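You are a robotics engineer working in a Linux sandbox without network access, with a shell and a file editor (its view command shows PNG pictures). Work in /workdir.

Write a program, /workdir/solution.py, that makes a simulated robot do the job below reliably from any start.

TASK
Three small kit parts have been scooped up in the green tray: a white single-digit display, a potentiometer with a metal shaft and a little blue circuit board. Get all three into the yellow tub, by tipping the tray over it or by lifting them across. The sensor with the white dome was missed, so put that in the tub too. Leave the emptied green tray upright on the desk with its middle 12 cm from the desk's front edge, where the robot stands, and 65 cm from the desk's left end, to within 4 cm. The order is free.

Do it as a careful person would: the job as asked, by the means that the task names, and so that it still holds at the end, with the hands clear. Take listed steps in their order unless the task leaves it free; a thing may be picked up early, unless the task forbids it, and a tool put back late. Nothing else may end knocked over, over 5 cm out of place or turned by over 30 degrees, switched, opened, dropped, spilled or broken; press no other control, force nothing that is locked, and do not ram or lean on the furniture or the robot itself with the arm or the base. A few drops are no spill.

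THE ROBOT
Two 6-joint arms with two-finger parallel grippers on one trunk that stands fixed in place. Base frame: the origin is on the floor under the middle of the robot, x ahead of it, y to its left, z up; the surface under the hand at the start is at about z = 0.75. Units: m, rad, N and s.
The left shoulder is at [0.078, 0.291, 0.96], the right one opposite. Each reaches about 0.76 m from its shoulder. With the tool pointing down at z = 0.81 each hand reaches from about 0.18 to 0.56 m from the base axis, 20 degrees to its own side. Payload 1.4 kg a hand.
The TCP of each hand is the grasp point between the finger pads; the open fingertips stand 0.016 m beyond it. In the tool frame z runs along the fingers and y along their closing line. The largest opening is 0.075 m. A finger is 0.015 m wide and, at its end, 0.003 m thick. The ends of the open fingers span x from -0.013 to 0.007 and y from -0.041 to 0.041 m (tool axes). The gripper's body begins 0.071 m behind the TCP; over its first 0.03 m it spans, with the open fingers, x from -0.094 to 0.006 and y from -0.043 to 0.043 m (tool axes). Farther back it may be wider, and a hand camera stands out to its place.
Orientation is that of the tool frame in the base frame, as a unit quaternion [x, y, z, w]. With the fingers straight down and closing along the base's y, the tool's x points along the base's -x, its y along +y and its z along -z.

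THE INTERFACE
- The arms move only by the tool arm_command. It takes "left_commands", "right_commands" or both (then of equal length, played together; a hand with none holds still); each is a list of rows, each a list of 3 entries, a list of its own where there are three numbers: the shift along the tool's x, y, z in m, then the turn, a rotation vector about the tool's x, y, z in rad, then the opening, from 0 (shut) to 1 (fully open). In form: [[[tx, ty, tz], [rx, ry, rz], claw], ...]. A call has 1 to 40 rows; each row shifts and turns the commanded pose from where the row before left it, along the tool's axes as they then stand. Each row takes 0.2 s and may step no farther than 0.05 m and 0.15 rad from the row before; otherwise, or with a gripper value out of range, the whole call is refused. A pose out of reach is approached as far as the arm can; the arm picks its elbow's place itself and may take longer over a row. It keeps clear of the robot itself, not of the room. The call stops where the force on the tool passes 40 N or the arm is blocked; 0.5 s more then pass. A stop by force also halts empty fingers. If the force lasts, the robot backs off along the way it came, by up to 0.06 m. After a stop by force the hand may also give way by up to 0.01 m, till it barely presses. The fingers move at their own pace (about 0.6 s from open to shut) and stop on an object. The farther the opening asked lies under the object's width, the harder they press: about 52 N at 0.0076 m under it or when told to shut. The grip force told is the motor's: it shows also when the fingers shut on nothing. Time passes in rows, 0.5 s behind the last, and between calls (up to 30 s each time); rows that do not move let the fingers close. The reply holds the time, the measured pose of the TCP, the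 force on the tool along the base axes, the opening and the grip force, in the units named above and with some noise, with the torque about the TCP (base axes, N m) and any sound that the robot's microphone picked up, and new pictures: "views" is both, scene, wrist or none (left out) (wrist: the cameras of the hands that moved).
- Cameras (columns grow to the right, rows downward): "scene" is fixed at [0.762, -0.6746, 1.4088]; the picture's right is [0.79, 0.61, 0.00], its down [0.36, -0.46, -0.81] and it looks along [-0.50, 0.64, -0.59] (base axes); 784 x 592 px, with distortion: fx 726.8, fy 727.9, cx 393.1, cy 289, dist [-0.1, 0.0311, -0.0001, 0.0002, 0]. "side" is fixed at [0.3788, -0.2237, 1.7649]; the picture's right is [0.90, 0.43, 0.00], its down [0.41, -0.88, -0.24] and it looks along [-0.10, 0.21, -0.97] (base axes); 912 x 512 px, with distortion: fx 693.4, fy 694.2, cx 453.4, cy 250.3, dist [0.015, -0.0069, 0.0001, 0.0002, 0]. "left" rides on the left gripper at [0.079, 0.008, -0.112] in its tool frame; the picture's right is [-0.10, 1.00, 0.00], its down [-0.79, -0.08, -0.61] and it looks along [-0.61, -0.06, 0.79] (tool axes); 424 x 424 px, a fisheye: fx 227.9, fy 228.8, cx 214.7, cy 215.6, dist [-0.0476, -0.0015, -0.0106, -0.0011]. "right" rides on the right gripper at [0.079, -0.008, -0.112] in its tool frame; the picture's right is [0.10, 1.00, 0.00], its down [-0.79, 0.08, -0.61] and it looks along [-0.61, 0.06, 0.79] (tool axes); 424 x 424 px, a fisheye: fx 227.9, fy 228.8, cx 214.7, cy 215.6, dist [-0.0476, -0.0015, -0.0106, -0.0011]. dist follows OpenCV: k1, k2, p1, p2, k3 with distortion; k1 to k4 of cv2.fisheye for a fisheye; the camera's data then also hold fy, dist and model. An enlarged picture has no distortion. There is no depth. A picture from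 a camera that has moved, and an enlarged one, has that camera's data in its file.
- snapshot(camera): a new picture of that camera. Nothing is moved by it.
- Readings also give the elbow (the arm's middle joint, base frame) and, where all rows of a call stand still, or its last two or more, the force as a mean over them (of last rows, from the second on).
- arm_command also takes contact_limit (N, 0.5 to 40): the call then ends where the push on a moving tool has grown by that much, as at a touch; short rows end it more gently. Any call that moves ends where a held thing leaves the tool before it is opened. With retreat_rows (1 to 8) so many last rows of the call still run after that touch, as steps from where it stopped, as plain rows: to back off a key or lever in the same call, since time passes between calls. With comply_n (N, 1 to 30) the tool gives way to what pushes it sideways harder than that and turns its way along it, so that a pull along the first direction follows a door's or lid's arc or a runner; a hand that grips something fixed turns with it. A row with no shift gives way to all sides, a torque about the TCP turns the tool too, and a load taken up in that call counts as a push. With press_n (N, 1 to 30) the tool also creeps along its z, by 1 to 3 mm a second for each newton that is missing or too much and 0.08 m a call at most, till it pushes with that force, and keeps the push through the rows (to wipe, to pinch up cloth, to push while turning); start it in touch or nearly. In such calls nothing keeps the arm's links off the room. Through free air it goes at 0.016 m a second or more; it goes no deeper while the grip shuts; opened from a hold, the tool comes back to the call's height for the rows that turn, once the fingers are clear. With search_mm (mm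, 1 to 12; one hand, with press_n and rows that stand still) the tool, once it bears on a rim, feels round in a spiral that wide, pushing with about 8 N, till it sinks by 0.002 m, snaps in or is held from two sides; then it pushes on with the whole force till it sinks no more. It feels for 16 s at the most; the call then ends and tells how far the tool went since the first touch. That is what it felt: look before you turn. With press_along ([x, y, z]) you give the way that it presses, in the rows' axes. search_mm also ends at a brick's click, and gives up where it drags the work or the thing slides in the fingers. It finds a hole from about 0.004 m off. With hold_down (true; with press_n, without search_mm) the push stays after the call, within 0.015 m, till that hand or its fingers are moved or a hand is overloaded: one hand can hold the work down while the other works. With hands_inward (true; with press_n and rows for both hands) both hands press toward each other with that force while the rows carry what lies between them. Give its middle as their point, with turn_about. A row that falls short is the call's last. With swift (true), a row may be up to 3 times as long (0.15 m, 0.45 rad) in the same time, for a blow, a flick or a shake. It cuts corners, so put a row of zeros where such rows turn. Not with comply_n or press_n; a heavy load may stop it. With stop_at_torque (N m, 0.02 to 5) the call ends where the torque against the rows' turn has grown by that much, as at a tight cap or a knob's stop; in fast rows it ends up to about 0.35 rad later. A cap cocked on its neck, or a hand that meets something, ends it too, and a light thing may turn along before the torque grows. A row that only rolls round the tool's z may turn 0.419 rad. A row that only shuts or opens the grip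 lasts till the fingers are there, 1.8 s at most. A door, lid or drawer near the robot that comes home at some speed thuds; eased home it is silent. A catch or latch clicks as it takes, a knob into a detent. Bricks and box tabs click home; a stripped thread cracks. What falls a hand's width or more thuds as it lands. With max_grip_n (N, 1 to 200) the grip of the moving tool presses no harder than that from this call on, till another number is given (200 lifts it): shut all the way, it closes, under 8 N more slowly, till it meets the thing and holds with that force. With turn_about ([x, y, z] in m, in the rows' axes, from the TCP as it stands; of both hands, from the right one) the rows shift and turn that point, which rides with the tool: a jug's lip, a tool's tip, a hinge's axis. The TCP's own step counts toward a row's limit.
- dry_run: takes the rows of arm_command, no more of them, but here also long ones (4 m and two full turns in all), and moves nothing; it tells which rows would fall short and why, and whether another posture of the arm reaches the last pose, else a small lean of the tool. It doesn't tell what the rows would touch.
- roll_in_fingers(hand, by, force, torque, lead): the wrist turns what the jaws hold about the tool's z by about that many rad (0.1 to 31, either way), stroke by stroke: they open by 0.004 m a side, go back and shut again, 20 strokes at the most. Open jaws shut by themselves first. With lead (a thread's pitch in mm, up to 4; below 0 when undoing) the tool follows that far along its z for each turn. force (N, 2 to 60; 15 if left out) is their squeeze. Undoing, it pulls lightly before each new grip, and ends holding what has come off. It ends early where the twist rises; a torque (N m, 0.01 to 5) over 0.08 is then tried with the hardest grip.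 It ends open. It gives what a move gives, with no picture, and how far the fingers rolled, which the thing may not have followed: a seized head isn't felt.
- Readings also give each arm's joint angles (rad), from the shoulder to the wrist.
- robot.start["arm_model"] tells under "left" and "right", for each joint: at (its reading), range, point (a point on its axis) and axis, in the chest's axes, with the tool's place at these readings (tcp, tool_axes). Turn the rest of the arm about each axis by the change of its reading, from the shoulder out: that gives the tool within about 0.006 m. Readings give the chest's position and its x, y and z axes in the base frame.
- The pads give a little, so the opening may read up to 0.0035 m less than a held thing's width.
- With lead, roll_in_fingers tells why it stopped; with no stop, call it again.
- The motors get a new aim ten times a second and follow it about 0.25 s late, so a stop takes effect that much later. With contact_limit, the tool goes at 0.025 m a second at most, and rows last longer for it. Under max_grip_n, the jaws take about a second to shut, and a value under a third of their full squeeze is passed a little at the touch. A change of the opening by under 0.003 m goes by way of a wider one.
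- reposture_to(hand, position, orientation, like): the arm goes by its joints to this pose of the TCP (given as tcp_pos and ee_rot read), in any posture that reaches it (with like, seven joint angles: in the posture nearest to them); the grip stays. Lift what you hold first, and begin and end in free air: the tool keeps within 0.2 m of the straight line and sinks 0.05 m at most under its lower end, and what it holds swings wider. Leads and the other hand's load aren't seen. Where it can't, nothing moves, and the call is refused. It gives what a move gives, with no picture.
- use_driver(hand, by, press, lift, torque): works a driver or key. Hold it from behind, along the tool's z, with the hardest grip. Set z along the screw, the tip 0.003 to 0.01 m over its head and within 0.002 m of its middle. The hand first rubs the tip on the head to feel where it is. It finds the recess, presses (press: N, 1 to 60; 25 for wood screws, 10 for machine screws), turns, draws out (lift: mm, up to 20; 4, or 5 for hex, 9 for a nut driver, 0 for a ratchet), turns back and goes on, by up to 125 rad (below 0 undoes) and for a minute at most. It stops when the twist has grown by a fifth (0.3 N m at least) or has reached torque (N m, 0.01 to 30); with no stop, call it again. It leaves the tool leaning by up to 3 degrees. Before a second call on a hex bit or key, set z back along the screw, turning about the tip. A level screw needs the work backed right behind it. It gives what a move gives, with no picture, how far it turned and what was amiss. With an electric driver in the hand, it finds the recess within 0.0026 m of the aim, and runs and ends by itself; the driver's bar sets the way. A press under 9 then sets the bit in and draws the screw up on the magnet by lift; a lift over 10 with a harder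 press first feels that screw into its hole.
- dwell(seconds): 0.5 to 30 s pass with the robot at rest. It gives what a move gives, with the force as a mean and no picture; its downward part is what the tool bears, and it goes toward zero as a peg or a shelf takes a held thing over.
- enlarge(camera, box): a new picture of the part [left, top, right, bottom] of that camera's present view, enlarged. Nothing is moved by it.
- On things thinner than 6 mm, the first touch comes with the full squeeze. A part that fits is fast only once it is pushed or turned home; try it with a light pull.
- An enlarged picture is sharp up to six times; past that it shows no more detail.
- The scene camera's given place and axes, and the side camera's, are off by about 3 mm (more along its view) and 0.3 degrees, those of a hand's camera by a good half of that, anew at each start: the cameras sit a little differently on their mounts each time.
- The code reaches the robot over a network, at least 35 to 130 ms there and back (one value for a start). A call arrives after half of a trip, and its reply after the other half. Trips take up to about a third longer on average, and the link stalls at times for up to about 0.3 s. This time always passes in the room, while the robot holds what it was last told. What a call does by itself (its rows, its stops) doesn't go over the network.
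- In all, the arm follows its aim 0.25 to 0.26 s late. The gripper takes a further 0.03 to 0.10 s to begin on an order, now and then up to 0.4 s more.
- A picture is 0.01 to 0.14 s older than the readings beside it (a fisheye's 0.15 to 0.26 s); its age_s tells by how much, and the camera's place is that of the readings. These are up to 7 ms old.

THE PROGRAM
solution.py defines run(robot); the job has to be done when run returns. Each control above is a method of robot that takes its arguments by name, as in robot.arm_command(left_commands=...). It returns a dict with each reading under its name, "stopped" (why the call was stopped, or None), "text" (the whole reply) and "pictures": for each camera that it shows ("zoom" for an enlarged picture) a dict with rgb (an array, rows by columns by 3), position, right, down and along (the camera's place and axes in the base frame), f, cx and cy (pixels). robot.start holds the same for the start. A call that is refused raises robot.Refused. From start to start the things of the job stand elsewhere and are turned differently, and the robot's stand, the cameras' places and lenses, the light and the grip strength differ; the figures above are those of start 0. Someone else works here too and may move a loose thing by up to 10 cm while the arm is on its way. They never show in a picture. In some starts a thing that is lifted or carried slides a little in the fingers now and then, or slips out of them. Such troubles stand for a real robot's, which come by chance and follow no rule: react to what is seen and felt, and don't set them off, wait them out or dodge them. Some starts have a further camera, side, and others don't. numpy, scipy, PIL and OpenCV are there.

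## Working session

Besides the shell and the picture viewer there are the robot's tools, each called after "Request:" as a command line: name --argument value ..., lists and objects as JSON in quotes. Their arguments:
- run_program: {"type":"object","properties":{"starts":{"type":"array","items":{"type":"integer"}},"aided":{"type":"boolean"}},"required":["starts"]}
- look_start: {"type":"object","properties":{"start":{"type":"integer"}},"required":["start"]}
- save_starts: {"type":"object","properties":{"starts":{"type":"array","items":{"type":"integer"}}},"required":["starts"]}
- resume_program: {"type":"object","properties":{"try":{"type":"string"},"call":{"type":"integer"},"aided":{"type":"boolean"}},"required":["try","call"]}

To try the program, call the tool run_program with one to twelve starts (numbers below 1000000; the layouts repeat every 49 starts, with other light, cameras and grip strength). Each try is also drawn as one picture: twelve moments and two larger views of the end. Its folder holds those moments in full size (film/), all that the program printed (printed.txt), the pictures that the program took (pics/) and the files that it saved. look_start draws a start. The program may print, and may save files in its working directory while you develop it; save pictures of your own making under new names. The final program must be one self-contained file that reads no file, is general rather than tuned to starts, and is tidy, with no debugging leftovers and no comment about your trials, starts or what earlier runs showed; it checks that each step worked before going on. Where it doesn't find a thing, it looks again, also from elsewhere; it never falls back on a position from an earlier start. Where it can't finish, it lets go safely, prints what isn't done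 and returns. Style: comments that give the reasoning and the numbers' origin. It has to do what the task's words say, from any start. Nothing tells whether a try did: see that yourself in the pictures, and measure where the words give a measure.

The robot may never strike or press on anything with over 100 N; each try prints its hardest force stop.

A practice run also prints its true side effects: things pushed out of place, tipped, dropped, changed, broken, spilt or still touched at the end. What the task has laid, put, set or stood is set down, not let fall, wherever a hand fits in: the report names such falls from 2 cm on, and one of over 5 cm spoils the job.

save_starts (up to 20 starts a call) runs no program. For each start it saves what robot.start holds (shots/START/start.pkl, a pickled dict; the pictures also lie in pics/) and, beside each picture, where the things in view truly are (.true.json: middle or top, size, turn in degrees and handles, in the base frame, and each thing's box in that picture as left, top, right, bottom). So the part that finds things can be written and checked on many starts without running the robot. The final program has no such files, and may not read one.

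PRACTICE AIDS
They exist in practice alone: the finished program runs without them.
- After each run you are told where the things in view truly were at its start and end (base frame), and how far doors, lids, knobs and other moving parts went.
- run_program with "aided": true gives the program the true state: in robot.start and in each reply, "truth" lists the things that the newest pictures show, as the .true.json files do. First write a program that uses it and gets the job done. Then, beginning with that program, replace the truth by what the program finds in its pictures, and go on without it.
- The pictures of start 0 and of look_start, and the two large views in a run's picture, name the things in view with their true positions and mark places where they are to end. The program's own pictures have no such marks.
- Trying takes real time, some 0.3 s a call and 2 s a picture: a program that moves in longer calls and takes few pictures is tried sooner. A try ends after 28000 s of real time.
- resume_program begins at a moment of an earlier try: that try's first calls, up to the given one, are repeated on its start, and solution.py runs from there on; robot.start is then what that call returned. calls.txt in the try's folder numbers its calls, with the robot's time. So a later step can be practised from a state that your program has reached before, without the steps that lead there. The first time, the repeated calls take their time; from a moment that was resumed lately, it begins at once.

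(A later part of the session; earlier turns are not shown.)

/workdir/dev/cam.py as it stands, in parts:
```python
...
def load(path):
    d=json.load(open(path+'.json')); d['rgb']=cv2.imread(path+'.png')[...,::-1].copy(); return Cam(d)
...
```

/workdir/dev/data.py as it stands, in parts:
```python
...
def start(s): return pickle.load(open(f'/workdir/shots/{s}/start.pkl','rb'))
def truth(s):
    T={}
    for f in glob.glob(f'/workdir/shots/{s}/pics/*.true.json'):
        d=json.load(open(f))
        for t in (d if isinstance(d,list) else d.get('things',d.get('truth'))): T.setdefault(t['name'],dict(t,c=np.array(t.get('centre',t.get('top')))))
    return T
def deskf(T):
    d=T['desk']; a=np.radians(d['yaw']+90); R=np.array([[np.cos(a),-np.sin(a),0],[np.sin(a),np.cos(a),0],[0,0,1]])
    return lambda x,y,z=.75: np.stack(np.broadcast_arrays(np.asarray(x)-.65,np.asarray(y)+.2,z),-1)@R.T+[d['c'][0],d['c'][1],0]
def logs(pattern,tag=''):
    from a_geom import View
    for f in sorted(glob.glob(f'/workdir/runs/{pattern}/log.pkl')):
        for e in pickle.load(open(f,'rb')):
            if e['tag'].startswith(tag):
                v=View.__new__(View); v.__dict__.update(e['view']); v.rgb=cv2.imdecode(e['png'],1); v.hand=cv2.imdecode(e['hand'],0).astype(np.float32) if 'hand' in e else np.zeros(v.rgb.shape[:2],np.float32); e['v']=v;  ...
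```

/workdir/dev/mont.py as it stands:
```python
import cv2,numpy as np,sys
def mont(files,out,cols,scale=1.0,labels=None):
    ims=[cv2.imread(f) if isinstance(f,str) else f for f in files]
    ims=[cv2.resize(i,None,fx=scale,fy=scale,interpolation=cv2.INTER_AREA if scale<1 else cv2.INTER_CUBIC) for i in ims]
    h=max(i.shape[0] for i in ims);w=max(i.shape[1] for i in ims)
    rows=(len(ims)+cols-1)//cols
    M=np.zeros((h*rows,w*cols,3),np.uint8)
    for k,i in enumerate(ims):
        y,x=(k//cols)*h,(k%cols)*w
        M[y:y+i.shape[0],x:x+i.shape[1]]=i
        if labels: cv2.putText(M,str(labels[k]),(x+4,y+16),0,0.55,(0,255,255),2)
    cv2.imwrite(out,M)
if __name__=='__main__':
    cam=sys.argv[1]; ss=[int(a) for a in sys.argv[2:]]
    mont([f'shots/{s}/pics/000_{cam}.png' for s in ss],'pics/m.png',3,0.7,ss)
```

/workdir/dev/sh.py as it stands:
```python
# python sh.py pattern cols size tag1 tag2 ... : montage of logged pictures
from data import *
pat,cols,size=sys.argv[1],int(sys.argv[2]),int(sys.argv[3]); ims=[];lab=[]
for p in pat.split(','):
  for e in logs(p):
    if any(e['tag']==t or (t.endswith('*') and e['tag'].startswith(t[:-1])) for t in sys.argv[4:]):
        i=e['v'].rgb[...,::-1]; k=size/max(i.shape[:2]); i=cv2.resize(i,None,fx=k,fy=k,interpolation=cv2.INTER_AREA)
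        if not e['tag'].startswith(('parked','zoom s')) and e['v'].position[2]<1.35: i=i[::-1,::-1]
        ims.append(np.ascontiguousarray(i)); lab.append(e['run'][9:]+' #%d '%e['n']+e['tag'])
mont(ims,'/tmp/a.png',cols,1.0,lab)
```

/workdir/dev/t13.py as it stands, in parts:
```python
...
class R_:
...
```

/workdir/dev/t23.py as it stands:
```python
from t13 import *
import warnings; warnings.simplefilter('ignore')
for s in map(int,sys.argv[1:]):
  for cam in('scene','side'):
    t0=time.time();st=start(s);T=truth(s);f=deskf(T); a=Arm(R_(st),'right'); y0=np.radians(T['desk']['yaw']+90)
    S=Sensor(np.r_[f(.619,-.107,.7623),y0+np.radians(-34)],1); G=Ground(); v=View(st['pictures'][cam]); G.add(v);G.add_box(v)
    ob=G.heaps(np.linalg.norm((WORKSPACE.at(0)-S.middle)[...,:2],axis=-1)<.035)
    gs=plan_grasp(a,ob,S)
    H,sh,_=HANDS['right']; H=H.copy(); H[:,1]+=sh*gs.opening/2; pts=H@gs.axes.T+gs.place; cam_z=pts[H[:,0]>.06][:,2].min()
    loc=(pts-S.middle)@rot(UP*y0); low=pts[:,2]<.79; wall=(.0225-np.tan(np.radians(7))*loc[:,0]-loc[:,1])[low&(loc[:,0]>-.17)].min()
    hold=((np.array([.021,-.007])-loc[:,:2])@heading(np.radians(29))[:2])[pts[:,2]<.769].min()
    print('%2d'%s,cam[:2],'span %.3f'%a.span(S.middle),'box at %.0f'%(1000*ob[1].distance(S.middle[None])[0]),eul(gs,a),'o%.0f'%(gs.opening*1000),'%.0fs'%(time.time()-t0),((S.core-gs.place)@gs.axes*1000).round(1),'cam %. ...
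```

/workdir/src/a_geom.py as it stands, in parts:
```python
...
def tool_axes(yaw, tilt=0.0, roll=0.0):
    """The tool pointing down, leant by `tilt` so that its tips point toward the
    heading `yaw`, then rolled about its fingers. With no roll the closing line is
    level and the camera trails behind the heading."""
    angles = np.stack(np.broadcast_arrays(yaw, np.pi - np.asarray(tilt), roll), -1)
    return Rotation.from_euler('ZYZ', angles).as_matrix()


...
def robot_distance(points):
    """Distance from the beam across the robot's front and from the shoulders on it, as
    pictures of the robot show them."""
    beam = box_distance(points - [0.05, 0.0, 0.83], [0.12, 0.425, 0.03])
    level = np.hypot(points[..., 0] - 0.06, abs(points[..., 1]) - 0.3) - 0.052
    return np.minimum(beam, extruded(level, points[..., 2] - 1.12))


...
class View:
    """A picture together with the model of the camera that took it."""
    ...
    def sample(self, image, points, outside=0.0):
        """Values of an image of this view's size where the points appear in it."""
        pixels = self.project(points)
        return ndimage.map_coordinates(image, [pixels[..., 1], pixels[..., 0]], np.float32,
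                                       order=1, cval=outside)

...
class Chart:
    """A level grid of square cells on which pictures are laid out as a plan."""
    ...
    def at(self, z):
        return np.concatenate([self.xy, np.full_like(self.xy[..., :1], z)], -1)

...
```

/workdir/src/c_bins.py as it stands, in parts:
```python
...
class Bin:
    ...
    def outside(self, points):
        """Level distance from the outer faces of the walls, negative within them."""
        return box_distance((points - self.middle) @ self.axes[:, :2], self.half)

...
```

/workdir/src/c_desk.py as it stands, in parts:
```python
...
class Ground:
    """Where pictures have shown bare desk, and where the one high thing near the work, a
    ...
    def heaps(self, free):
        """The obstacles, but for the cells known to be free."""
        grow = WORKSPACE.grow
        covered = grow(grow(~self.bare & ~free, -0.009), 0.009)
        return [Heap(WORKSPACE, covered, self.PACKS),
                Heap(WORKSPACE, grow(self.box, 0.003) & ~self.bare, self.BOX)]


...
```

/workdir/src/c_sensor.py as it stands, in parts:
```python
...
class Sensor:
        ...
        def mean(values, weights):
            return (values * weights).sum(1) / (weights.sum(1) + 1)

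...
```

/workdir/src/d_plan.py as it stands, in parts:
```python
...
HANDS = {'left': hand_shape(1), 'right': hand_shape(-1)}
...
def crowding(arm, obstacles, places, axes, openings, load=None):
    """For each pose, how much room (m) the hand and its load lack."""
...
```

```bash
cd /workdir; grep -v "stops so far" runs/025_start14/notes.txt | cut -c1-330 | sed -n 1,140p
```

```text
 11.5 #7 survey [ 4.4 -2.2] 0.2 [ 3.2 -2. ] 0.3
 11.5 #7 == find_goal
 15.3 #8   fingers 0.075 0.075
 16.3 #10   eye left True [-4.2 -1.4  2.5]
 24.1 #13 inspect left yellow tub [ 2.3 -1.8] 0.1 [-0.8  0.7  0.5  3.   0.3  1.3] [ 7. -2. -2.]
 30.1 #18 inspect left green tray [ 4.3 -0.8] 0.3 [-0.5  0.3  0.4  3.5  0.3  1.3] [10. -4. -4.]
 32.2 #20   front -44.5 [ 0.3056 -0.0078  0.75  ] 0.52
 38.7 #23   end 0.6270000000000004
 42.8 #26   end 0.6300000000000004
 42.8 #26 goal [ 0.3761 -0.1073  0.75  ]
 42.8 #26 goal err [11.8 -9.5  0. ]
 42.8 #26 == shift_tray
 49.9 #28   fingers 0.075 0.075
 50.9 #30   eye right True [ 0.1 -0.7 -1.3]
 56.8 #33   rim share 0.5
 56.8 #33 SEARCH yellow tub
 61.4 #38   rim share 0.5
 61.4 #38 SEARCH yellow tub
 65.6 #43   rim share 0.52
 65.6 #43 inspect right yellow tub [-23.1  22.4] -0.1 [-0.   0.   0.  -0.3 -6.8  0. ] [ 0. -0. -1.]
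 72.0 #48 inspect right green tray [0.1 3.2] 1.1 [-0.   0.2 -0.1 -0.8 -1.5 -1.4] [-0.  0.  0.]
 77.0 #53 inspect right green tray [-0.1  4. ] 1.2 [-0.1  0.2 -0.1 -0.9 -1.1 -1.3] [-1. -0.  0.]
 77.0 #53   parts [572, 254, 238]
 82.5 #56 glance green tray (array([ 1.2, -1.7]), np.float64(-0.2)) [-0.1  4. ] 1.2
 86.8 #59 approach right 1.5   0.8 y -61 t 15 r  -0 o 20.0 err [-1.2  0.  -0.9] bend 1.60
 89.0 #60   fingers 0.0 0.0013
 92.8 #62    MOVED motor driver board [ 0.483 -0.204  0.764] -> [ 0.4   -0.151  0.767] -135.0 1
 92.8 #62    MOVED single-digit display [ 0.438 -0.162  0.763] -> [ 0.354 -0.109  0.765] -135.0 1
 92.8 #62    MOVED potentiometer [ 0.466 -0.179  0.765] -> [ 0.382 -0.126  0.768] -135.0 1
 92.8 #62    MOVED parts tray [ 0.459 -0.166  0.767] -> [ 0.375 -0.113  0.769] -45.0 1
 95.5 #64   fingers 0.02 0.0203
102.4 #68 inspect right green tray [-0.7  4. ] 1.2 [ 0.2  0.4 -0.2 -1.3 -0.4 -0.8] [-3. -1.  2.]
102.4 #68   parts [532, 298, 245]
102.4 #68 == take_from_tray
109.0 #71 inspect right green tray [-0.8  3.5] 1.0 [ 0.4  0.4 -0.2 -1.6 -0.1 -0.7] [-5. -1.  2.]
109.0 #71   parts [540, 279, 244]
116.1 #74   rim share 0.63
116.1 #74 glance green tray (array([1.6, 0.3]), np.float64(-0.2)) [-0.8  3.5] 1.0
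122.7 #80 approach right 0.8   4.5 y -78 t  0 r   0 o 29.2 err [ 0.6  0.1 -0.5] bend 1.64
125.0 #81   fingers 0.0 0.0137
128.3 #83 == deliver
133.3 #84    MOVED single-digit display [ 0.355 -0.108  0.827] -> [ 0.204 -0.142  0.832] -91.0 5
134.3 #86   rim share 0.0
134.3 #86 glance yellow tub None [-23.1  22.4] -0.1
138.2 #87    MOVED single-digit display [ 0.204 -0.142  0.832] -> [ 0.224 -0.092  0.856] -39.0 22
139.3 #89 inspect right yellow tub [-4.   3.6] 1.0 [ 0.4  0.4 -0.2 -1.4 -0.1 -0.7] [-4. -1.  2.]
144.8 #90    MOVED single-digit display [ 0.224 -0.092  0.856] -> [ 0.209 -0.151  0.833] -68.0 5
145.8 #92   rim share 0.3
145.8 #92 glance yellow tub (array([4.1, 0.7]), np.float64(-0.1)) [-4.   3.6] 1.0
152.6 #97    FORCE [-4.5, -4.1, 31.9] [0.2085, -0.1549, 0.7966]
153.5 #98    MOVED single-digit display [ 0.214 -0.151  0.79 ] -> [ 0.206 -0.159  0.788] -68.0 3
153.5 #98 TROUBLE approach the right arm was stopped: stopped in row 1 (right hand): the force on the tool passed its limit at 46 N (the readings are from after the stop); the commanded pose is now the measured one
153.5 #98 == recover
155.1 #99    MOVED single-digit display [ 0.206 -0.159  0.788] -> [ 0.211 -0.155  0.787] -68.0 4
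155.1 #99   fingers 0.0 0.0137
156.8 #100    MOVED single-digit display [ 0.211 -0.155  0.787] -> [ 0.216 -0.151  0.822] -68.0 5
156.8 #100 == deliver
161.2 #101    MOVED single-digit display [ 0.216 -0.151  0.822] -> [ 0.226 -0.152  0.833] -48.0 6
162.2 #103 glance yellow tub (array([-0.2,  1.6]), np.float64(0.3)) [0.1 3.3] 0.9
168.1 #108    MOVED single-digit display [ 0.221 -0.154  0.813] -> [ 0.219 -0.158  0.803] -46.0 31
168.1 #108 TROUBLE approach the right arm was stopped: stopped in row 7 (right hand): the force on the tool passed its limit at 40 N (the readings are from after the stop); the commanded pose is now the measured one
168.1 #108 == recover
169.7 #109   fingers 0.0 0.0137
171.2 #110    MOVED single-digit display [ 0.22  -0.157  0.803] -> [ 0.223 -0.154  0.83 ] -46.0 33
171.2 #110 == deliver
177.2 #111    MOVED single-digit display [ 0.223 -0.154  0.83 ] -> [ 0.211 -0.168  0.838] -106.0 33
178.2 #113   rim share 0.42
178.2 #113 glance yellow tub (array([ 0.5, -2. ]), np.float64(-0.5)) [-0.1  4.9] 1.3
180.9 #115    MOVED single-digit display [ 0.212 -0.17   0.818] -> [ 0.211 -0.173  0.816] -107.0 33
184.1 #117    MOVED single-digit display [ 0.209 -0.173  0.817] -> [ 0.21  -0.169  0.782] -106.0 32
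184.1 #117    FORCE [-4.2, 1.3, 21.9] [0.2078, -0.1697, 0.7867]
184.8 #118    FORCE [-2.2, 0.3, 31.8] [0.2047, -0.1717, 0.7839]
185.6 #119    FORCE [-3.2, 1.1, 32.9] [0.2047, -0.1715, 0.7839]
185.6 #119 approach right 10.9  13.4 y -58 t  5 r   0 o 22.7 err [-1.8  2.  10.6] bend 2.32
188.5 #120    MOVED single-digit display [ 0.21  -0.169  0.782] -> [ 0.209 -0.173  0.758] -106.0 1
188.5 #120   fingers 0.0227 0.0226
195.0 #124   rim share 0.55
195.0 #124 inspect right yellow tub [-2.2  3.7] 1.1 [ 0.4  0.3 -0.2 -1.3 -0.1 -0.6] [-4. -1.  1.]
195.0 #124 count 1 False 245
195.0 #124 == take_from_tray
199.6 #127 inspect right green tray [-0.1  3.2] 0.8 [ 0.4  0.3 -0.2 -1.4  0.1 -0.5] [-4. -0.  1.]
199.6 #127   parts [527, 283]
206.9 #130   rim share 0.5
206.9 #130 glance green tray (array([ 0.9, -0.6]), np.float64(-0.2)) [-0.1  3.2] 0.8
213.9 #137 approach right 6.6   5.2 y 113 t  0 r   0 o 36.6 err [ 5.8  2.8 -1.5] bend 1.69
216.3 #138    MOVED motor driver board [ 0.401 -0.152  0.758] -> [ 0.405 -0.148  0.758] -133.0 0
216.3 #138    MOVED potentiometer [ 0.384 -0.128  0.76 ] -> [ 0.387 -0.124  0.76 ] -135.0 21
216.3 #138    MOVED parts tray [ 0.376 -0.113  0.762] -> [ 0.378 -0.11   0.762] -43.0 0
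216.3 #138   fingers 0.0 0.0211
217.8 #139    MOVED motor driver board [ 0.405 -0.148  0.758] -> [ 0.399 -0.151  0.775] -133.0 1
219.8 #140    MOVED motor driver board [ 0.399 -0.151  0.775] -> [ 0.396 -0.152  0.826] -133.0 1
219.8 #140 == deliver
228.8 #141    MOVED motor driver board [ 0.396 -0.152  0.826] -> [ 0.197 -0.162  0.83 ] 90.0 9
229.8 #143   rim share 0.18
229.8 #143 glance yellow tub None [-2.2  3.7] 1.1
233.1 #144    MOVED motor driver board [ 0.196 -0.163  0.83 ] -> [ 0.226 -0.135  0.868] 134.0 2
234.2 #146   rim share 0.42
234.2 #146 SEARCH yellow tub
237.6 #149    MOVED motor driver board [ 0.226 -0.135  0.868] -> [ 0.226 -0.132  0.868] 135.0 2
238.6 #151   rim share 0.57
238.6 #151 inspect right yellow tub [-1.2  4. ] 0.7 [ 0.4  0.2 -0.2 -1.4  0.1 -0.5] [-4. -0.  1.]
244.3 #152    MOVED motor driver board [ 0.227 -0.132  0.868] -> [ 0.21  -0.149  0.831] 105.0 13
245.3 #154   rim share 0.22
245.3 #154 glance yellow tub (array([2.9, 0.2]), np.float64(-0.4)) [-1.2  4. ] 0.7
246.9 #155    MOVED motor driver board [ 0.21  -0.149  0.831] -> [ 0.215 -0.15   0.811] 105.0 13
251.0 #159 TROUBLE approach the right arm was stopped: stopped in row 7 (right hand): the force on the tool passed its limit at 47 N (the readings are from after the stop); the commanded pose is now the measured one
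251.0 #159 == recover
252.5 #160   fingers 0.0 0.0211
253.9 #161    MOVED motor driver board [ 0.216 -0.151  0.803] -> [ 0.219 -0.149  0.823] 105.0 15
253.9 #161 == deliver
258.5 #164   rim share 0.5
258.5 #164 glance yellow tub (array([-2.3,  0.5]), np.float64(1.0)) [1.7 4.2] 0.3
265.2 #169    MOVED motor driver board [ 0.216 -0.152  0.821] -> [ 0.212 -0.154  0.787] 122.0 42
265.2 #169    FORCE [-2.4, -6.1, 24.8] [0.2087, -0.1553, 0.7944]
266.0 #170    FORCE [-6.1, -7.2, 35.5] [0.2083, -0.1565, 0.7926]
266.8 #171    FORCE [-4.5, -5.2, 32.8] [0.2064, -0.158, 0.7898]
266.8 #171 approach right 11.6  10.9 y -15 t 10 r   0 o 30.1 err [-4.8 -3.5  9.9] bend 2.30
269.9 #172    MOVED motor driver board [ 0.211 -0.155  0.784] -> [ 0.206 -0.153  0.758] 97.0 1
269.9 #172    MOVED single-digit display [ 0.209 -0.173  0.758] -> [ 0.211 -0.179  0.758] -87.0 1
269.9 #172   fingers 0.0301 0.0304
275.2 #176   rim share 0.5
275.2 #176 SEARCH yellow tub
279.8 #181   rim share 0.6
279.8 #181 inspect right yellow tub [-1.3  4.3] 1.2 [ 0.4  0.2 -0.2 -1.3  0.1 -0.5] [-4. -0.  0.]
279.8 #181 count 2 False 865
279.8 #181 == take_from_tray
284.3 #184 inspect right green tray [-0.8  2.8] -0.2 [ 0.5  0.2 -0.1 -1.4  0.2 -0.2] [-4. -1.  1.]
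284.3 #184   parts [312]
288.8 #187   rim share 0.69
288.8 #187 glance green tray (array([0.8, 0.1]), np.float64(0.0)) [-0.8  2.8] -0.2
294.0 #192 approach right 0.6   4.8 y  18 t  0 r   0 o 38.1 err [-0.1 -0.2  0.6] bend 1.39
296.1 #193   fingers 0.0 0.0244
299.5 #195 == deliver
304.2 #196    MOVED potentiometer [ 0.387 -0.125  0.829] -> [ 0.195 -0.165  0.837] -172.0 21
305.3 #198   rim share 0.42
305.3 #198 glance yellow tub (array([-0.4, -1. ]), np.float64(-0.2)) [-1.3  4.3] 1.2
311.5 #203    MOVED potentiometer [ 0.195 -0.164  0.775] -> [ 0.192 -0.165  0.773] -173.0 21
312.2 #204 approach right 1.3  12.7 y 140 t  5 r-180 o 33.4 err [-1.2 -0.2  0.4] bend 2.23
314.0 #205    MOVED potentiometer [ 0.192 -0.166  0.772] -> [ 0.175 -0.161  0.764] -23.0 120
314.0 #205   fingers 0.0334 0.0331
```

```bash
cd /workdir; cat > dev/t61.py <<'E'
import sys,pickle,numpy as np
sys.path.insert(0,'/workdir/src'); sys.path.insert(0,'/workdir/dev')
from data import *
from d_plan import *
run,a,b=sys.argv[1],int(sys.argv[2]),int(sys.argv[3]); side=sys.argv[4] if len(sys.argv)>4 else 'right'
for n,name,kw,r in pickle.load(open(f'/workdir/runs/{run}/calls.pkl','rb')):
    if a<=n<=b and side+'_tcp_pos' in r:
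        p=np.array(r[side+'_tcp_pos']); R=Rotation.from_quat(r[side+'_ee_rot']).as_matrix()
        H,sh,_=HANDS[side]; H=H.copy(); H[:,1]+=sh*r[side+'_width']/2; pts=H@R.T+p; d=robot_distance(pts)
        cam=H[:,0]>.015; body=(H[:,2]<-.062)&~cam; fin=~cam&~body
        e=Rotation.from_matrix(R).as_euler('ZYZ',degrees=True)
        print(n,name[:5],len(kw.get(side+'_commands',[])),'%.1f'%r['time'],p,e.round(0),'F',r[side+'_contact_force'],'T',r[side+'_ft_torque'],'w',r[side+'_width'],'d cam/body/fin',[int(1000*d[m].min()) for m in(cam,body,fin)],'elb',r[side+'_joint angles'][3],r['stopped'] and r['stopped'][:40])
E
cd dev; python t61.py 025_start14 85 112;  python t61.py 025_start14 150 162
```

```text
85 dwell 0 134.3 [ 0.1985 -0.1427  0.8428] [ -5. 175.  -4.] F [3.1, 1.2, -0.4] T [0.01, 0.04, 0.0] w 0.0137 d cam/body/fin [83, 50, 20] elb 2.405 None
87 arm_c 14 138.2 [ 0.2225 -0.0949  0.8709] [-128.  158. -179.] F [-2.6, -3.8, -0.2] T [0.05, 0.03, -0.07] w 0.0137 d cam/body/fin [143, 77, 37] elb 1.663 None
88 dwell 0 139.3 [ 0.2226 -0.0948  0.871 ] [-128.  158. -179.] F [-1.5, -3.8, 0.6] T [0.04, -0.02, -0.02] w 0.0137 d cam/body/fin [143, 78, 38] elb 1.662 None
90 arm_c 13 144.8 [ 0.2051 -0.1543  0.8434] [ 21. 176.  -1.] F [1.5, 2.9, -0.4] T [0.0, 0.08, -0.05] w 0.0137 d cam/body/fin [50, 48, 21] elb 2.389 None
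91 dwell 0 145.8 [ 0.2051 -0.1544  0.8434] [ 19. 176.  -2.] F [1.9, 2.8, 0.0] T [0.01, 0.02, -0.01] w 0.0137 d cam/body/fin [50, 48, 21] elb 2.389 None
93 arm_c 4 147.7 [ 0.2063 -0.1546  0.8217] [ 14. 176.  -7.] F [-0.6, 0.4, 2.1] T [0.03, 0.08, -0.01] w 0.0137 d cam/body/fin [51, 28, 19] elb 2.429 None
94 arm_c 1 148.5 [ 0.206  -0.1553  0.8208] [ 12. 176.  -9.] F [-2.3, -0.9, -0.3] T [0.04, 0.04, -0.03] w 0.0137 d cam/body/fin [51, 27, 18] elb 2.429 None
95 arm_c 1 149.2 [ 0.2082 -0.1556  0.8237] [ 12. 176.  -9.] F [0.9, 1.9, -2.6] T [-0.02, -0.03, -0.06] w 0.0137 d cam/body/fin [52, 30, 21] elb 2.417 None
96 arm_c 1 150.1 [ 0.2091 -0.1547  0.8241] [ 12. 176.  -9.] F [2.7, 2.1, -2.4] T [0.01, 0.07, -0.01] w 0.0137 d cam/body/fin [53, 31, 22] elb 2.416 None
97 arm_c 10 152.6 [ 0.2085 -0.1549  0.7966] [  9. 177. -13.] F [-4.5, -4.1, 31.9] T [0.49, -0.57, -0.05] w 0.0137 d cam/body/fin [39, 13, 17] elb 2.454 None
98 arm_c 1 153.5 [ 0.201  -0.1612  0.7982] [-28. 178. -50.] F [-1.2, -1.8, 1.5] T [-0.05, 0.08, 0.06] w 0.0137 d cam/body/fin [44, 7, 12] elb 2.457 stopped in row 1 (right hand): the force
99 arm_c 5 155.1 [ 0.2066 -0.1568  0.7974] [  9. 177. -13.] F [-1.0, 0.1, 1.4] T [0.01, 0.03, 0.01] w 0.0137 d cam/body/fin [41, 12, 16] elb 2.457 None
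100 arm_c 6 156.8 [ 0.211  -0.1532  0.8318] [ 20. 176.  -2.] F [1.4, -1.6, -3.0] T [0.04, 0.05, 0.04] w 0.0137 d cam/body/fin [53, 38, 25] elb 2.4 None
101 arm_c 9 161.2 [ 0.2216 -0.1558  0.8429] [ 38. 174.  -5.] F [1.5, 1.0, -2.9] T [0.0, 0.02, -0.04] w 0.0137 d cam/body/fin [51, 48, 31] elb 2.368 None
102 dwell 0 162.2 [ 0.2216 -0.1557  0.8429] [ 38. 174.  -5.] F [1.1, 1.0, -1.7] T [0.0, -0.03, -0.04] w 0.0137 d cam/body/fin [51, 48, 31] elb 2.368 None
104 arm_c 4 164.0 [ 0.2216 -0.1552  0.821 ] [ 39. 175.  -3.] F [-3.6, -2.2, 1.3] T [-0.05, -0.06, -0.04] w 0.0137 d cam/body/fin [53, 28, 26] elb 2.405 None
105 arm_c 1 164.8 [ 0.2211 -0.1547  0.8219] [ 40. 175.  -4.] F [1.6, 1.2, -1.8] T [0.01, 0.03, -0.04] w 0.0137 d cam/body/fin [53, 28, 26] elb 2.402 None
106 arm_c 1 165.5 [ 0.2189 -0.157   0.8235] [ 42. 176.  -2.] F [0.1, -0.9, -2.4] T [-0.01, -0.05, -0.05] w 0.0137 d cam/body/fin [51, 29, 25] elb 2.4 None
107 arm_c 1 166.3 [ 0.2176 -0.1574  0.8233] [ 43. 176.  -0.] F [-0.3, -1.3, 1.3] T [-0.04, 0.03, 0.0] w 0.0137 d cam/body/fin [51, 29, 23] elb 2.4 None
108 arm_c 9 168.1 [ 0.2175 -0.1601  0.8085] [ 34. 177.  -9.] F [-0.6, -0.4, -0.4] T [-0.01, 0.01, 0.03] w 0.0137 d cam/body/fin [51, 16, 20] elb 2.419 stopped in row 7 (right hand): the force
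109 arm_c 5 169.7 [ 0.2179 -0.1597  0.8084] [ 36. 177.  -8.] F [0.5, 0.2, -0.2] T [-0.06, 0.04, 0.01] w 0.0137 d cam/body/fin [51, 16, 20] elb 2.419 None
110 arm_c 5 171.2 [ 0.2203 -0.1571  0.836 ] [ 37. 176.  -7.] F [1.2, -0.3, -2.4] T [0.0, -0.02, 0.01] w 0.0137 d cam/body/fin [52, 41, 29] elb 2.37 None
111 arm_c 18 177.2 [ 0.2085 -0.1687  0.844 ] [-18. 175.  -2.] F [0.7, 1.9, -0.8] T [0.05, 0.04, 0.05] w 0.0137 d cam/body/fin [84, 50, 26] elb 2.456 None
112 dwell 0 178.2 [ 0.2085 -0.1688  0.844 ] [-18. 175.  -2.] F [2.2, 1.7, -0.7] T [0.1, 0.04, 0.07] w 0.0137 d cam/body/fin [84, 50, 26] elb 2.457 None
150 dwell 0 238.6 [ 0.2242 -0.136   0.8797] [ -95.  179. -139.] F [-1.8, -2.6, -0.7] T [-0.07, -0.04, 0.0] w 0.0211 d cam/body/fin [80, 86, 40] elb 2.128 None
152 arm_c 11 244.3 [ 0.2062 -0.1519  0.841 ] [ 15. 170.   1.] F [-0.1, 1.1, -0.8] T [0.04, 0.07, 0.07] w 0.0211 d cam/body/fin [54, 44, 20] elb 2.475 None
153 dwell 0 245.3 [ 0.2061 -0.1517  0.841 ] [ 15. 170.   1.] F [0.8, 0.8, -0.7] T [0.02, 0.07, 0.03] w 0.0211 d cam/body/fin [54, 44, 20] elb 2.477 None
155 arm_c 3 246.9 [ 0.211  -0.1519  0.8204] [ 14. 170.  -0.] F [-1.0, 0.6, 1.3] T [-0.04, 0.06, -0.05] w 0.0211 d cam/body/fin [51, 27, 20] elb 2.506 None
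156 arm_c 1 247.7 [ 0.2111 -0.1515  0.8215] [ 14. 170.   1.] F [3.2, 2.9, -1.2] T [0.02, 0.07, 0.06] w 0.0211 d cam/body/fin [52, 28, 21] elb 2.506 None
157 arm_c 1 248.4 [ 0.2128 -0.1524  0.822 ] [ 15. 170.   2.] F [1.2, 1.8, -2.5] T [0.02, -0.01, -0.05] w 0.0211 d cam/body/fin [52, 29, 22] elb 2.506 None
158 arm_c 1 249.2 [ 0.2127 -0.1525  0.822 ] [ 15. 170.   2.] F [1.2, 2.5, -1.3] T [0.05, -0.02, -0.01] w 0.0211 d cam/body/fin [52, 29, 22] elb 2.506 None
159 arm_c 8 251.0 [ 0.2115 -0.153   0.8122] [ 16. 170.   3.] F [-0.3, 0.5, 1.7] T [-0.06, 0.1, 0.0] w 0.0211 d cam/body/fin [43, 21, 19] elb 2.524 stopped in row 7 (right hand): the force
160 arm_c 5 252.5 [ 0.2119 -0.1527  0.8122] [ 17. 170.   3.] F [0.0, -1.0, 3.7] T [-0.02, -0.04, 0.04] w 0.0211 d cam/body/fin [43, 21, 19] elb 2.524 None
161 arm_c 4 253.9 [ 0.2143 -0.1511  0.8322] [ 18. 169.   5.] F [1.3, 0.6, -3.7] T [0.06, -0.04, -0.02] w 0.0211 d cam/body/fin [56, 39, 26] elb 2.487 None
162 arm_c 8 257.5 [ 0.2159 -0.1536  0.8476] [ 25. 170.  -2.] F [0.7, -0.5, -2.1] T [0.01, -0.03, -0.02] w 0.0211 d cam/body/fin [42, 51, 27] elb 2.429 None
```

```bash
cd /workdir; grep -v "stops so far" runs/025_start14/notes.txt | cut -c1-330 | sed -n 141,200p; cd dev; python - <<'E'
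from data import *
for s in (6,14,39,41,16,18,21,28,33,36,42):
    T=truth(s); print(s,T['spent cell tub']['c'],T['spent cell tub']['yaw'],T['parts tray']['c'],T['parts tray']['yaw'], T['desk']['yaw'])
for e in logs('025_start14','inspect yellow'): print(e['n'],e['bin'],e['T']['spent cell tub']['c'],e['T']['spent cell tub']['yaw'])
E
ls ../runs/025_start14 ../runs/025_start14/film
```

```text
320.3 #209 inspect right yellow tub [-2.3  2.8] 1.0 [ 0.4 -0.2 -0.7 -0.5  0.2 -0.1] [-4. -0. -5.]
320.3 #209 count 3 False 893
320.3 #209 == take_from_tray
324.8 #212 inspect right green tray [-0.9  2.9] -0.2 [ 0.4 -0.2 -0.7 -0.5  0.3 -0.2] [-4. -0. -5.]
324.8 #212   parts []
324.8 #212 == take_sensor
330.4 #216 survey [ 3.6 -2.6] -0.4 [ 5.4 -2.9] 0.6
330.4 #217   fit_sensor [ 0.446  -0.572   0.7623] 0.38
330.4 #218   fit_sensor [ 0.209  -0.773   0.7623] 0.33
330.4 #219   fit_sensor [ 0.155  -0.719   0.7623] 0.32
330.4 #220   fit_sensor [ 0.599  -0.467   0.7623] 0.21
330.4 #221   fit_sensor [ 0.473  -0.482   0.7623] 0.46
330.4 #222   fit_sensor [ 0.377  -0.458   0.7623] 0.44
347.1 #225   fit_sensor [ 0.4745 -0.4802  0.7623] 0.88
347.1 #225 sight 0.88 [ 0.4724 -0.4786  0.7649] 101.0
352.7 #228   fit_sensor [ 0.4724 -0.4786  0.7649] 0.68
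352.7 #228 sight 0.68 [ 0.4719 -0.4829  0.7632] 102.0
360.0 #234 approach right 1.1   2.6 y  39 t 42 r   0 o 38.6 err [ 0.7 -0.4  0.8] bend 1.80
362.3 #235   fingers 0.0 0.0232
363.7 #236    MOVED motion sensor [ 0.47  -0.48   0.765] -> [ 0.466 -0.479  0.782] -81.0 2
365.6 #237    MOVED motion sensor [ 0.466 -0.479  0.782] -> [ 0.461 -0.482  0.831] -81.0 2
365.6 #237 == deliver
372.0 #238    MOVED motion sensor [ 0.461 -0.482  0.831] -> [ 0.223 -0.174  0.849] -88.0 26
373.0 #240   rim share 0.5
373.0 #240 glance yellow tub (array([-4.2,  6.6]), np.float64(0.2)) [ 5.4 -2.9] 0.6
375.1 #241    MOVED motion sensor [ 0.223 -0.174  0.849] -> [ 0.218 -0.168  0.825] -88.0 27
379.8 #245 approach right 0.5   6.5 y -39 t 15 r   0 o 32.2 err [ 0.1 -0.3  0.4] bend 2.42
381.5 #246   fingers 0.0322 0.0323
387.8 #250 inspect right yellow tub [-1.1  3.6] 0.9 [ 0.8 -0.  -1.1 -0.2  0.3  0.1] [-3. -2. -6.]
387.8 #250 count 3 True 1225
393.1 #254 survey [ 3.6 -2.6] -0.4 [ 4.8 -2.8] 0.5
393.1 #254 END ('parts ', array([ 0.379, -0.11 ,  0.762])) ('spent ', array([ 0.202, -0.166,  0.752])) ('motion', array([ 0.217, -0.17 ,  0.773])) ('single', array([ 0.21 , -0.179,  0.758])) ('potent', array([ 0.175, -0.161,  0.764])) ('motor ', array([ 0.205, -0.153,  0.758]))
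6 [ 0.207 -0.235  0.752] -18.0 [ 0.426 -0.2    0.763] -45.0 -135.0
14 [ 0.202 -0.167  0.752] 132.0 [ 0.461 -0.164  0.763] -45.0 -135.0
39 [ 0.203 -0.17   0.752] 172.0 [ 0.426 -0.2    0.763] -45.0 -135.0
41 [ 0.202 -0.214  0.752] -116.0 [ 0.461 -0.164  0.763] -45.0 -135.0
16 [ 0.208 -0.157  0.752] -94.0 [ 0.391 -0.164  0.763] -45.0 -135.0
18 [ 0.214 -0.163  0.752] -24.0 [ 0.426 -0.2    0.763] -45.0 -135.0
21 [ 0.227 -0.142  0.752] -154.0 [ 0.461 -0.164  0.763] -45.0 -135.0
28 [ 0.229 -0.219  0.752] -128.0 [ 0.426 -0.2    0.763] -45.0 -135.0
33 [ 0.213 -0.139  0.752] -64.0 [ 0.426 -0.129  0.763] -45.0 -135.0
36 [ 0.225 -0.198  0.752] -13.0 [ 0.426 -0.2    0.763] -45.0 -135.0
42 [ 0.229 -0.106  0.752] -90.0 [0.392 0.11  0.763] 0.0 -90.0
13 (array([ 0.2043, -0.1688,  0.8   ]), np.float64(0.7352840206398585)) [ 0.202 -0.167  0.775] 132.0
43 (array([ 0.1789, -0.1446,  0.8   ]), np.float64(0.731999261469586)) [ 0.202 -0.167  0.775] 132.0
89 (array([ 0.198 , -0.1634,  0.8   ]), np.float64(0.7508060991511791)) [ 0.202 -0.167  0.775] 132.0
124 (array([ 0.1998, -0.1623,  0.8   ]), np.float64(0.7518350505300144)) [ 0.202 -0.166  0.775] 132.0
151 (array([ 0.2008, -0.162 ,  0.8   ]), np.float64(0.7454407678899037)) [ 0.202 -0.166  0.775] 132.0
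181 (array([ 0.2007, -0.1617,  0.8   ]), np.float64(0.7535946570348344)) [ 0.202 -0.166  0.775] 132.0
209 (array([ 0.1997, -0.1632,  0.8   ]), np.float64(0.7504546102101658)) [ 0.202 -0.166  0.775] 132.0
250 (array([ 0.2009, -0.1624,  0.8   ]), np.float64(0.7492945461261976)) [ 0.202 -0.166  0.775] 132.0
../runs/025_start14:
calls.pkl
calls.txt
film
film.png
log.pkl
notes.txt
pics
printed.txt
solution.py

../runs/025_start14/film:
00_0s.png
01_23s.png
02_48s.png
03_67s.png
04_93s.png
05_122s.png
06_154s.png
07_194s.png
08_244s.png
09_288s.png
10_352s.png
11_395s.png
```

```bash
cd /workdir/dev; python sh.py 025_start14 4 380 'zoom right' 'inspect yellow tub'; python - <<'E'
import cv2
print(cv2.imread('/tmp/a.png').shape)
E
```

```text
(4180, 1520, 3)
```

```bash
cd /workdir; cat runs/025_start14/printed.txt | head -20; python dev/t61.py 025_start14 131 139;  grep -v "stops so far" runs/025_start8/notes.txt | cut -c1-260 | awk '/take_sensor/{f=1} f' | head -70
```

```text
Trouble in deliver: the right arm was stopped: stopped in row 1 (right hand): the force on the tool passed its limit at 46 N (the readings are from after the stop); the commanded pose is now the measured one
Trouble in deliver: the right arm was stopped: stopped in row 7 (right hand): the force on the tool passed its limit at 40 N (the readings are from after the stop); the commanded pose is now the measured one
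Trouble in deliver: the right arm was stopped: stopped in row 7 (right hand): the force on the tool passed its limit at 47 N (the readings are from after the stop); the commanded pose is now the measured one
Done
131 arm_c 3 208.8 [ 0.3988 -0.1622  0.7703] [-89. 178. 135.] F [-3.8, -1.0, 2.0] T [-0.04, -0.07, 0.0] w 0.037 d cam/body/fin [244, 131, 130] elb 1.948 None
132 arm_c 1 209.5 [ 0.4015 -0.1567  0.7753] [-122.  179.  103.] F [-0.8, -0.5, -2.0] T [-0.02, -0.11, 0.02] w 0.037 d cam/body/fin [249, 134, 133] elb 1.918 None
133 arm_c 1 210.3 [ 0.4041 -0.1541  0.7811] [-112.  180.  112.] F [1.3, 2.3, -1.3] T [-0.06, 0.0, -0.07] w 0.037 d cam/body/fin [251, 136, 135] elb 1.916 None
134 arm_c 1 211.1 [ 0.4054 -0.1509  0.7846] [   5.  179. -132.] F [3.8, 1.7, -2.6] T [-0.04, 0.01, 0.03] w 0.037 d cam/body/fin [252, 137, 136] elb 1.916 None
135 arm_c 4 212.4 [ 0.4077 -0.1507  0.7662] [  27.  179. -109.] F [-3.7, -1.6, 3.5] T [-0.02, -0.07, 0.03] w 0.037 d cam/body/fin [251, 138, 138] elb 1.932 None
136 arm_c 1 213.2 [ 0.408  -0.1512  0.7661] [  23.  179. -113.] F [-2.2, 0.1, 1.9] T [0.0, 0.05, 0.02] w 0.037 d cam/body/fin [251, 139, 138] elb 1.927 None
137 arm_c 1 213.9 [ 0.4079 -0.1511  0.7661] [  23.  179. -113.] F [-2.9, -1.2, 2.3] T [-0.01, -0.03, 0.0] w 0.037 d cam/body/fin [251, 139, 138] elb 1.925 None
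138 arm_c 5 216.3 [ 0.4073 -0.1519  0.7659] [  12.  180. -124.] F [-1.9, -1.3, 2.3] T [0.08, -0.01, 0.03] w 0.0211 d cam/body/fin [251, 139, 143] elb 1.922 None
139 arm_c 5 217.8 [ 0.4018 -0.1537  0.7831] [-157.  180.   67.] F [-0.3, 0.6, -2.3] T [0.04, 0.0, -0.01] w 0.0211 d cam/body/fin [249, 134, 138] elb 1.925 None
206.5 #122 == take_sensor
211.6 #126 survey [-5.   0.3] -0.5 [-5.3 -0.1] -0.2
211.6 #127   fit_sensor [ 0.686  -0.404   0.7623] 0.39
211.6 #128   fit_sensor [ 0.731  -0.404   0.7623] 0.41
211.6 #129   fit_sensor [ 0.716  -0.008   0.7623] 0.62
229.3 #130   fingers 0.075 0.0752
230.5 #132   eye right True [ 2.  -0.2 -3.9]
237.7 #135 inspect right yellow tub [-4.8 -0.3] -0.3 [ 0.6  0.2  0.1 -0.1  2.4 -1.9] [-4.  2. -2.]
243.6 #140 inspect right green tray [-5.4  1.1] -0.6 [ 0.5  0.2  0.1  0.   2.4 -2.3] [-4.  3. -2.]
250.8 #145   fit_sensor [ 0.7133 -0.0087  0.7623] 0.81
250.8 #145 sight 0.81 [ 0.7135 -0.011   0.763 ] 143.0
256.5 #148   fit_sensor [ 0.7135 -0.011   0.763 ] 0.56
256.5 #148 sight 0.56 [ 0.7151 -0.0099  0.7612] 140.0
263.9 #153 approach right 1.1  24.6 y  15 t 56 r -20 o 38.4 err [ 0.7 -0.8 -0.2] bend 0.31
267.7 #154    MOVED motion sensor [ 0.719 -0.007  0.764] -> [ 0.731 -0.004  0.764] -7.0 0
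267.7 #154   fingers 0.0 0.0
267.7 #154 TROUBLE take_sensor the fingers caught nothing
267.7 #154 == recover
269.6 #155   fingers 0.02 0.02
277.7 #160 survey [-5.1  0.2] -0.5 [-5.4 -0.2] -0.2
277.7 #160 == take_sensor
290.4 #163   fit_sensor [ 0.7151 -0.0099  0.7612] 0.7
290.4 #163 sight 0.7 [ 0.72   -0.0065  0.763 ] 170.0
296.7 #166   fit_sensor [ 0.72   -0.0065  0.763 ] 0.53
296.7 #166 sight 0.53 [ 0.7259 -0.006   0.7619] -8.0
304.9 #172 approach right 4.8  63.5 y  15 t 61 r -20 o 43.5 err [1.1 0.3 4.7] bend 0.28
308.9 #173    MOVED motion sensor [ 0.731 -0.004  0.764] -> [0.739 0.001 0.764] -7.0 0
308.9 #173   fingers 0.0 0.0
308.9 #173 TROUBLE take_sensor the fingers caught nothing
308.9 #173 == recover
310.7 #174   fingers 0.02 0.02
319.0 #179 survey [-5.1  0.2] -0.5 [-5.3 -0.1] -0.2
319.0 #179 == take_sensor
331.1 #182   fit_sensor [ 0.7259 -0.006   0.7619] 0.52
331.1 #182 sight 0.52 [ 0.7315 -0.0057  0.7637] 171.0
331.1 #182 TROUBLE take_sensor a thing lies out of reach
331.1 #182 == recover
337.7 #186 survey [-5.1  0.2] -0.5 [-5.3 -0.2] -0.2
337.7 #186 == take_sensor
350.1 #189   fit_sensor [ 0.7315 -0.0057  0.7637] 0.75
350.1 #189 sight 0.75 [ 0.726  -0.0044  0.7639] -5.0
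355.5 #192   fit_sensor [ 0.726  -0.0044  0.7639] 0.64
355.5 #192 sight 0.64 [ 0.7317 -0.0018  0.7611] -4.0
359.6 #195   fit_sensor [ 0.7317 -0.0018  0.7611] 0.65
359.6 #195 sight 0.65 [0.7294 0.0006 0.7618] -3.0
366.6 #200 approach right 10.4  72.6 y -15 t 63 r  30 o 41.1 err [0.9 4.3 9.4] bend 0.28
366.6 #200 TROUBLE take_sensor the fingers met something on their way in
366.6 #200 == recover
368.3 #201   fingers 0.0496 0.0496
376.6 #206 survey [-5.1  0.3] -0.5 [-5.3 -0.1] -0.2
376.6 #206 == take_sensor
390.5 #209   fit_sensor [0.7294 0.0006 0.7618] 0.51
390.5 #209 sight 0.51 [ 0.7312 -0.0044  0.7635] 171.0
390.5 #209 TROUBLE take_sensor a thing lies out of reach
390.5 #209 == recover
397.2 #213 survey [-5.2  0.2] -0.5 [-5.3 -0.2] -0.2
397.2 #213 END ('parts ', array([0.382, 0.2  , 0.762])) ('spent ', array([0.374, 0.068, 0.752])) ('motion', array([0.739, 0.001, 0.764])) ('single', array([0.354, 0.083, 0.758])) ('potent', array([0.399, 0.059, 0.762])) ('motor ', array([0.38 , 0.081, 0.758]))
```

```bash
cd /workdir; for r in 016_start8 016_start11 016_start23 019_start25 020_start8; do echo $r; grep -v "stops so far" runs/$r/notes.txt | cut -c1-200 | grep -iE "sight|approach|motion|fingers 0.0 " | tail -12; done
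```

```text
016_start8
 46.2 #28 sight 1.7 0.74 [ 0.7138 -0.0094  0.762 ] 142.0
 52.5 #31 sight 1.6 0.6 [ 0.7134 -0.0099  0.762 ] 141.0
 62.1 #38 approach right True  21.7 y  15 t 55 r -20 o 37.5 err [-1.2  0.4 -3. ]
 66.7 #41    MOVED motion sensor [ 0.719 -0.007  0.764] -> [ 0.723 -0.005  0.764] -38.0 0
 66.7 #41   fingers 0.0 0.0228
 74.2 #45    MOVED motion sensor [ 0.722 -0.005  0.794] -> [0.376 0.071 0.82 ] -50.0 42
 78.0 #48    MOVED motion sensor [0.376 0.071 0.82 ] -> [0.338 0.078 0.82 ] -39.0 42
 81.1 #51    MOVED motion sensor [0.337 0.078 0.82 ] -> [0.322 0.081 0.819] -37.0 42
 88.5 #58 approach right True   0.2 y   7 t 15 r  -0 o 31.8 err [0.4 0.2 4.1]
 90.3 #59    MOVED motion sensor [0.323 0.081 0.772] -> [0.319 0.08  0.764] -33.0 0
016_start11
 37.2 #26 sight 7.2 0.83 [ 0.7267 -0.011   0.7619] 143.0
 43.1 #29 sight 2.1 0.64 [ 0.7275 -0.0115  0.7622] 140.0
 49.6 #33    MOVED motion sensor [ 0.719 -0.007  0.764] -> [ 0.724 -0.007  0.764] -36.0 0
 51.3 #35 approach right True  22.2 y  15 t 55 r -25 o 34.5 err [-0.2  0.5  1. ]
 55.5 #38    MOVED motion sensor [ 0.724 -0.007  0.764] -> [ 0.725 -0.004  0.765] -37.0 8
 55.5 #38   fingers 0.0 0.023
 57.2 #39    MOVED motion sensor [ 0.725 -0.004  0.765] -> [ 0.719 -0.008  0.776] -37.0 7
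 63.0 #42    MOVED motion sensor [ 0.719 -0.007  0.778] -> [0.435 0.081 0.81 ] -16.0 40
 66.4 #45    MOVED motion sensor [0.435 0.081 0.81 ] -> [0.435 0.096 0.805] -14.0 35
 74.3 #52 approach right True   1.3 y  37 t 20 r   0 o 32.0 err [-0.1  1.3  3.1]
 76.5 #53    MOVED motion sensor [0.44  0.1   0.771] -> [0.444 0.097 0.764] -10.0 0
016_start23
 44.2 #31 sight 6.5 0.82 [ 0.7244 -0.0091  0.7625] 144.0
 49.9 #34 sight 2.0 0.61 [ 0.7251 -0.0102  0.7625] 144.0
 58.5 #41 approach right True  22.2 y  15 t 55 r -20 o 38.8 err [-1.8 -0.8 -3.9]
 62.7 #44    MOVED motion sensor [ 0.719 -0.007  0.764] -> [ 0.723 -0.003  0.769] -40.0 10
 62.7 #44   fingers 0.0 0.023
 64.3 #45    MOVED motion sensor [ 0.723 -0.003  0.769] -> [ 0.719 -0.005  0.786] -40.0 10
 70.3 #48    MOVED motion sensor [ 0.719 -0.005  0.786] -> [0.346 0.021 0.821] -17.0 40
 74.7 #51    MOVED motion sensor [0.346 0.021 0.821] -> [0.332 0.023 0.821] -6.0 40
 82.6 #59 approach right True   0.7 y  38 t 15 r  -0 o 32.0 err [-0.3 -0.1  0.8]
 84.3 #60    MOVED motion sensor [0.331 0.024 0.771] -> [0.33  0.02  0.764] -4.0 0
019_start25
020_start8
```

```bash
cd /workdir/dev; python t23.py 8 11 1 7; python - <<'E'
from data import *
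from a_geom import *
T=truth(8); f=deskf(T)
for k,t in T.items():
    if np.linalg.norm(t['c'][:2]-[.66,-.06])<.22: print(k,t['c'],t.get('size'),t.get('yaw'))
st=start(8); v=View(st['pictures']['side'])
ch=Chart((.62,-.06),.16,.0004)
im=np.stack([v.sample(v.rgb[...,k].astype(np.float32),ch.at(.755)) for k in range(3)],-1)
cv2.imwrite('/tmp/a.png',np.uint8(im[::-1,::-1,::-1]))
E
```

```text
 8 sc span 0.721 box at 12  30.4 y  15 t 57 r -20 o36 1s [-0.6 -1.  14.8] cam 0.757 wall 7 holder 11 bend 0.29
 8 si span 0.721 box at 26  24.9 y  15 t 56 r -25 o35 1s [ 0.4 -1.5 15.8] cam 0.763 wall 7 holder 11 bend 0.28
11 sc span 0.721 box at 25  24.9 y  15 t 56 r -25 o35 1s [ 0.4 -1.5 15.8] cam 0.763 wall 7 holder 11 bend 0.28
11 si span 0.721 box at 22  24.9 y  15 t 56 r -25 o35 1s [ 0.4 -1.5 15.8] cam 0.763 wall 7 holder 11 bend 0.28
 1 sc span 0.702 box at 30  11.3 y  15 t 51 r -15 o42 1s [-2.1 -0.6 14.1] cam 0.770 wall 2 holder 10 bend 0.25
 1 si span 0.702 box at 19  13.0 y  23 t 53 r -15 o39 1s [-2.  -0.6 14. ] cam 0.764 wall 7 holder 7 bend 0.26
 7 sc span 0.687 box at 24   7.9 y  23 t 49 r -10 o42 0s [-3.5 -0.4 13. ] cam 0.772 wall 3 holder 7 bend 0.29
 7 si span 0.687 box at 22   8.0 y  23 t 49 r -10 o42 0s [-3.5 -0.4 13. ] cam 0.772 wall 3 holder 7 bend 0.29
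motion sensor [ 0.719 -0.007  0.764] [0.025, 0.032, 0.024] -34.0
desk [ 0.75  -0.1    0.375] [1.9, 0.98, 0.75] -90.0
sleeved remote control [ 0.62  -0.244  0.756] [0.048, 0.11, 0.008] -168.0
jumper wire [0.634 0.071 0.755] [0.052, 0.039, 0.003] 0.0
```

View /tmp/a.png

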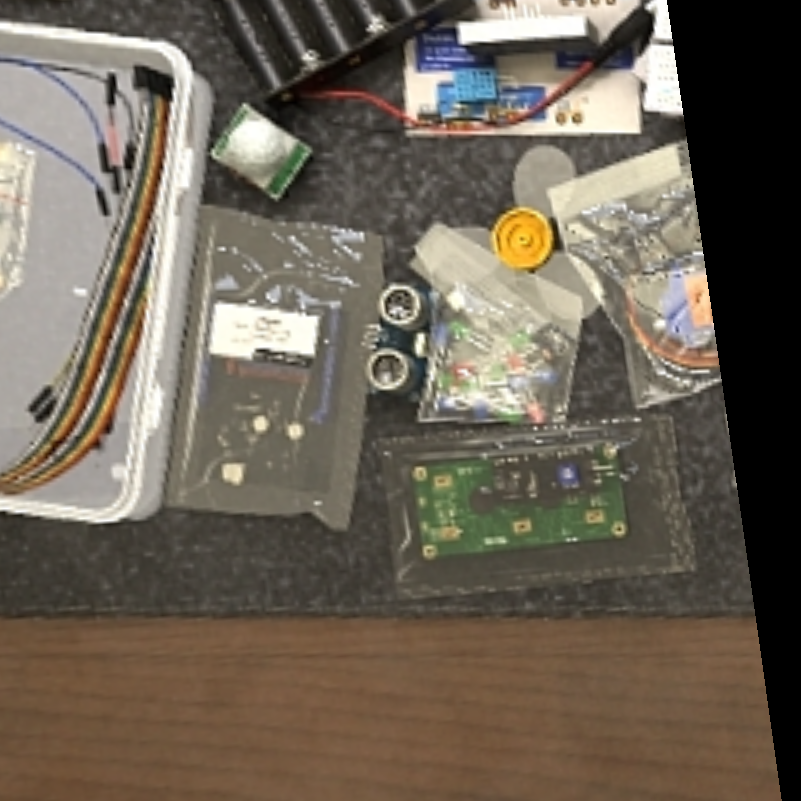

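```bash
cd /workdir/dev; python - <<'E'
from t13 import *
P=[];A=[]
for s in range(0,60):
    st=start(s)
    for side in('left','right'):
        a=Arm(R_(st),side); P.append(np.r_[a.eye.position*[1,a.outward,1],a.eye.axes[2]*[1,a.outward,1],a.eye.focal[0]])
P=np.array(P); print(P.mean(0),P.min(0),P.max(0))
a=Arm(R_(start(8)),'right'); c=a.chain; print(c.upper,c.fore,c.neck,c.wrist_to_tcp,c.low,c.high, len(HANDS['right'][0]))
import time
pl=np.tile([.3,0,.8],(300,1)); ax=np.tile(tool_axes(0.,0.2),(300,1,1)); tub=Bin(TUB,[.3,0],0)
G=Ground(); ob=G.heaps(tub.outside(WORKSPACE.at(0))<.008)+[tub,tub]
t=time.time(); crowding(a,ob,pl,ax,.03); print(time.time()-t)
E
ls ../runs/025_start8/film; cat ../runs/025_start8/calls.txt | sed -n '145,156p' | cut -c1-200
```

```text
[  0.079    0.0077  -0.1129  -0.6092  -0.0595   0.7908 227.9   ] [  0.0779   0.0066  -0.1135  -0.6124  -0.0622   0.7881 227.9   ] [  0.08     0.0088  -0.1123  -0.6074  -0.0568   0.7922 227.9   ]
0.26403236544029973 0.2522583794445687 0.0740468002349031 [ 0.0439 -0.      0.1662] [-2.5831 -1.5359  0.4397 -1.5359  0.0349 -2.0595] [3.0194 2.0595 3.0543 1.5359 3.1067 2.0595] 560
0.051988840103149414
00_0s.png
01_17s.png
02_48s.png
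03_77s.png
04_101s.png
05_130s.png
06_164s.png
07_212s.png
08_255s.png
09_319s.png
10_377s.png
11_400s.png
145 250.9 s enlarge
146 255.3 s arm_command
147 256.5 s dwell
148 256.6 s enlarge
149 259.7 s arm_command
150 260.5 s arm_command
151 262.1 s arm_command
152 262.9 s arm_command
153 263.9 s arm_command
154 267.7 s arm_command
155 269.6 s arm_command
156 271.6 s arm_command
```

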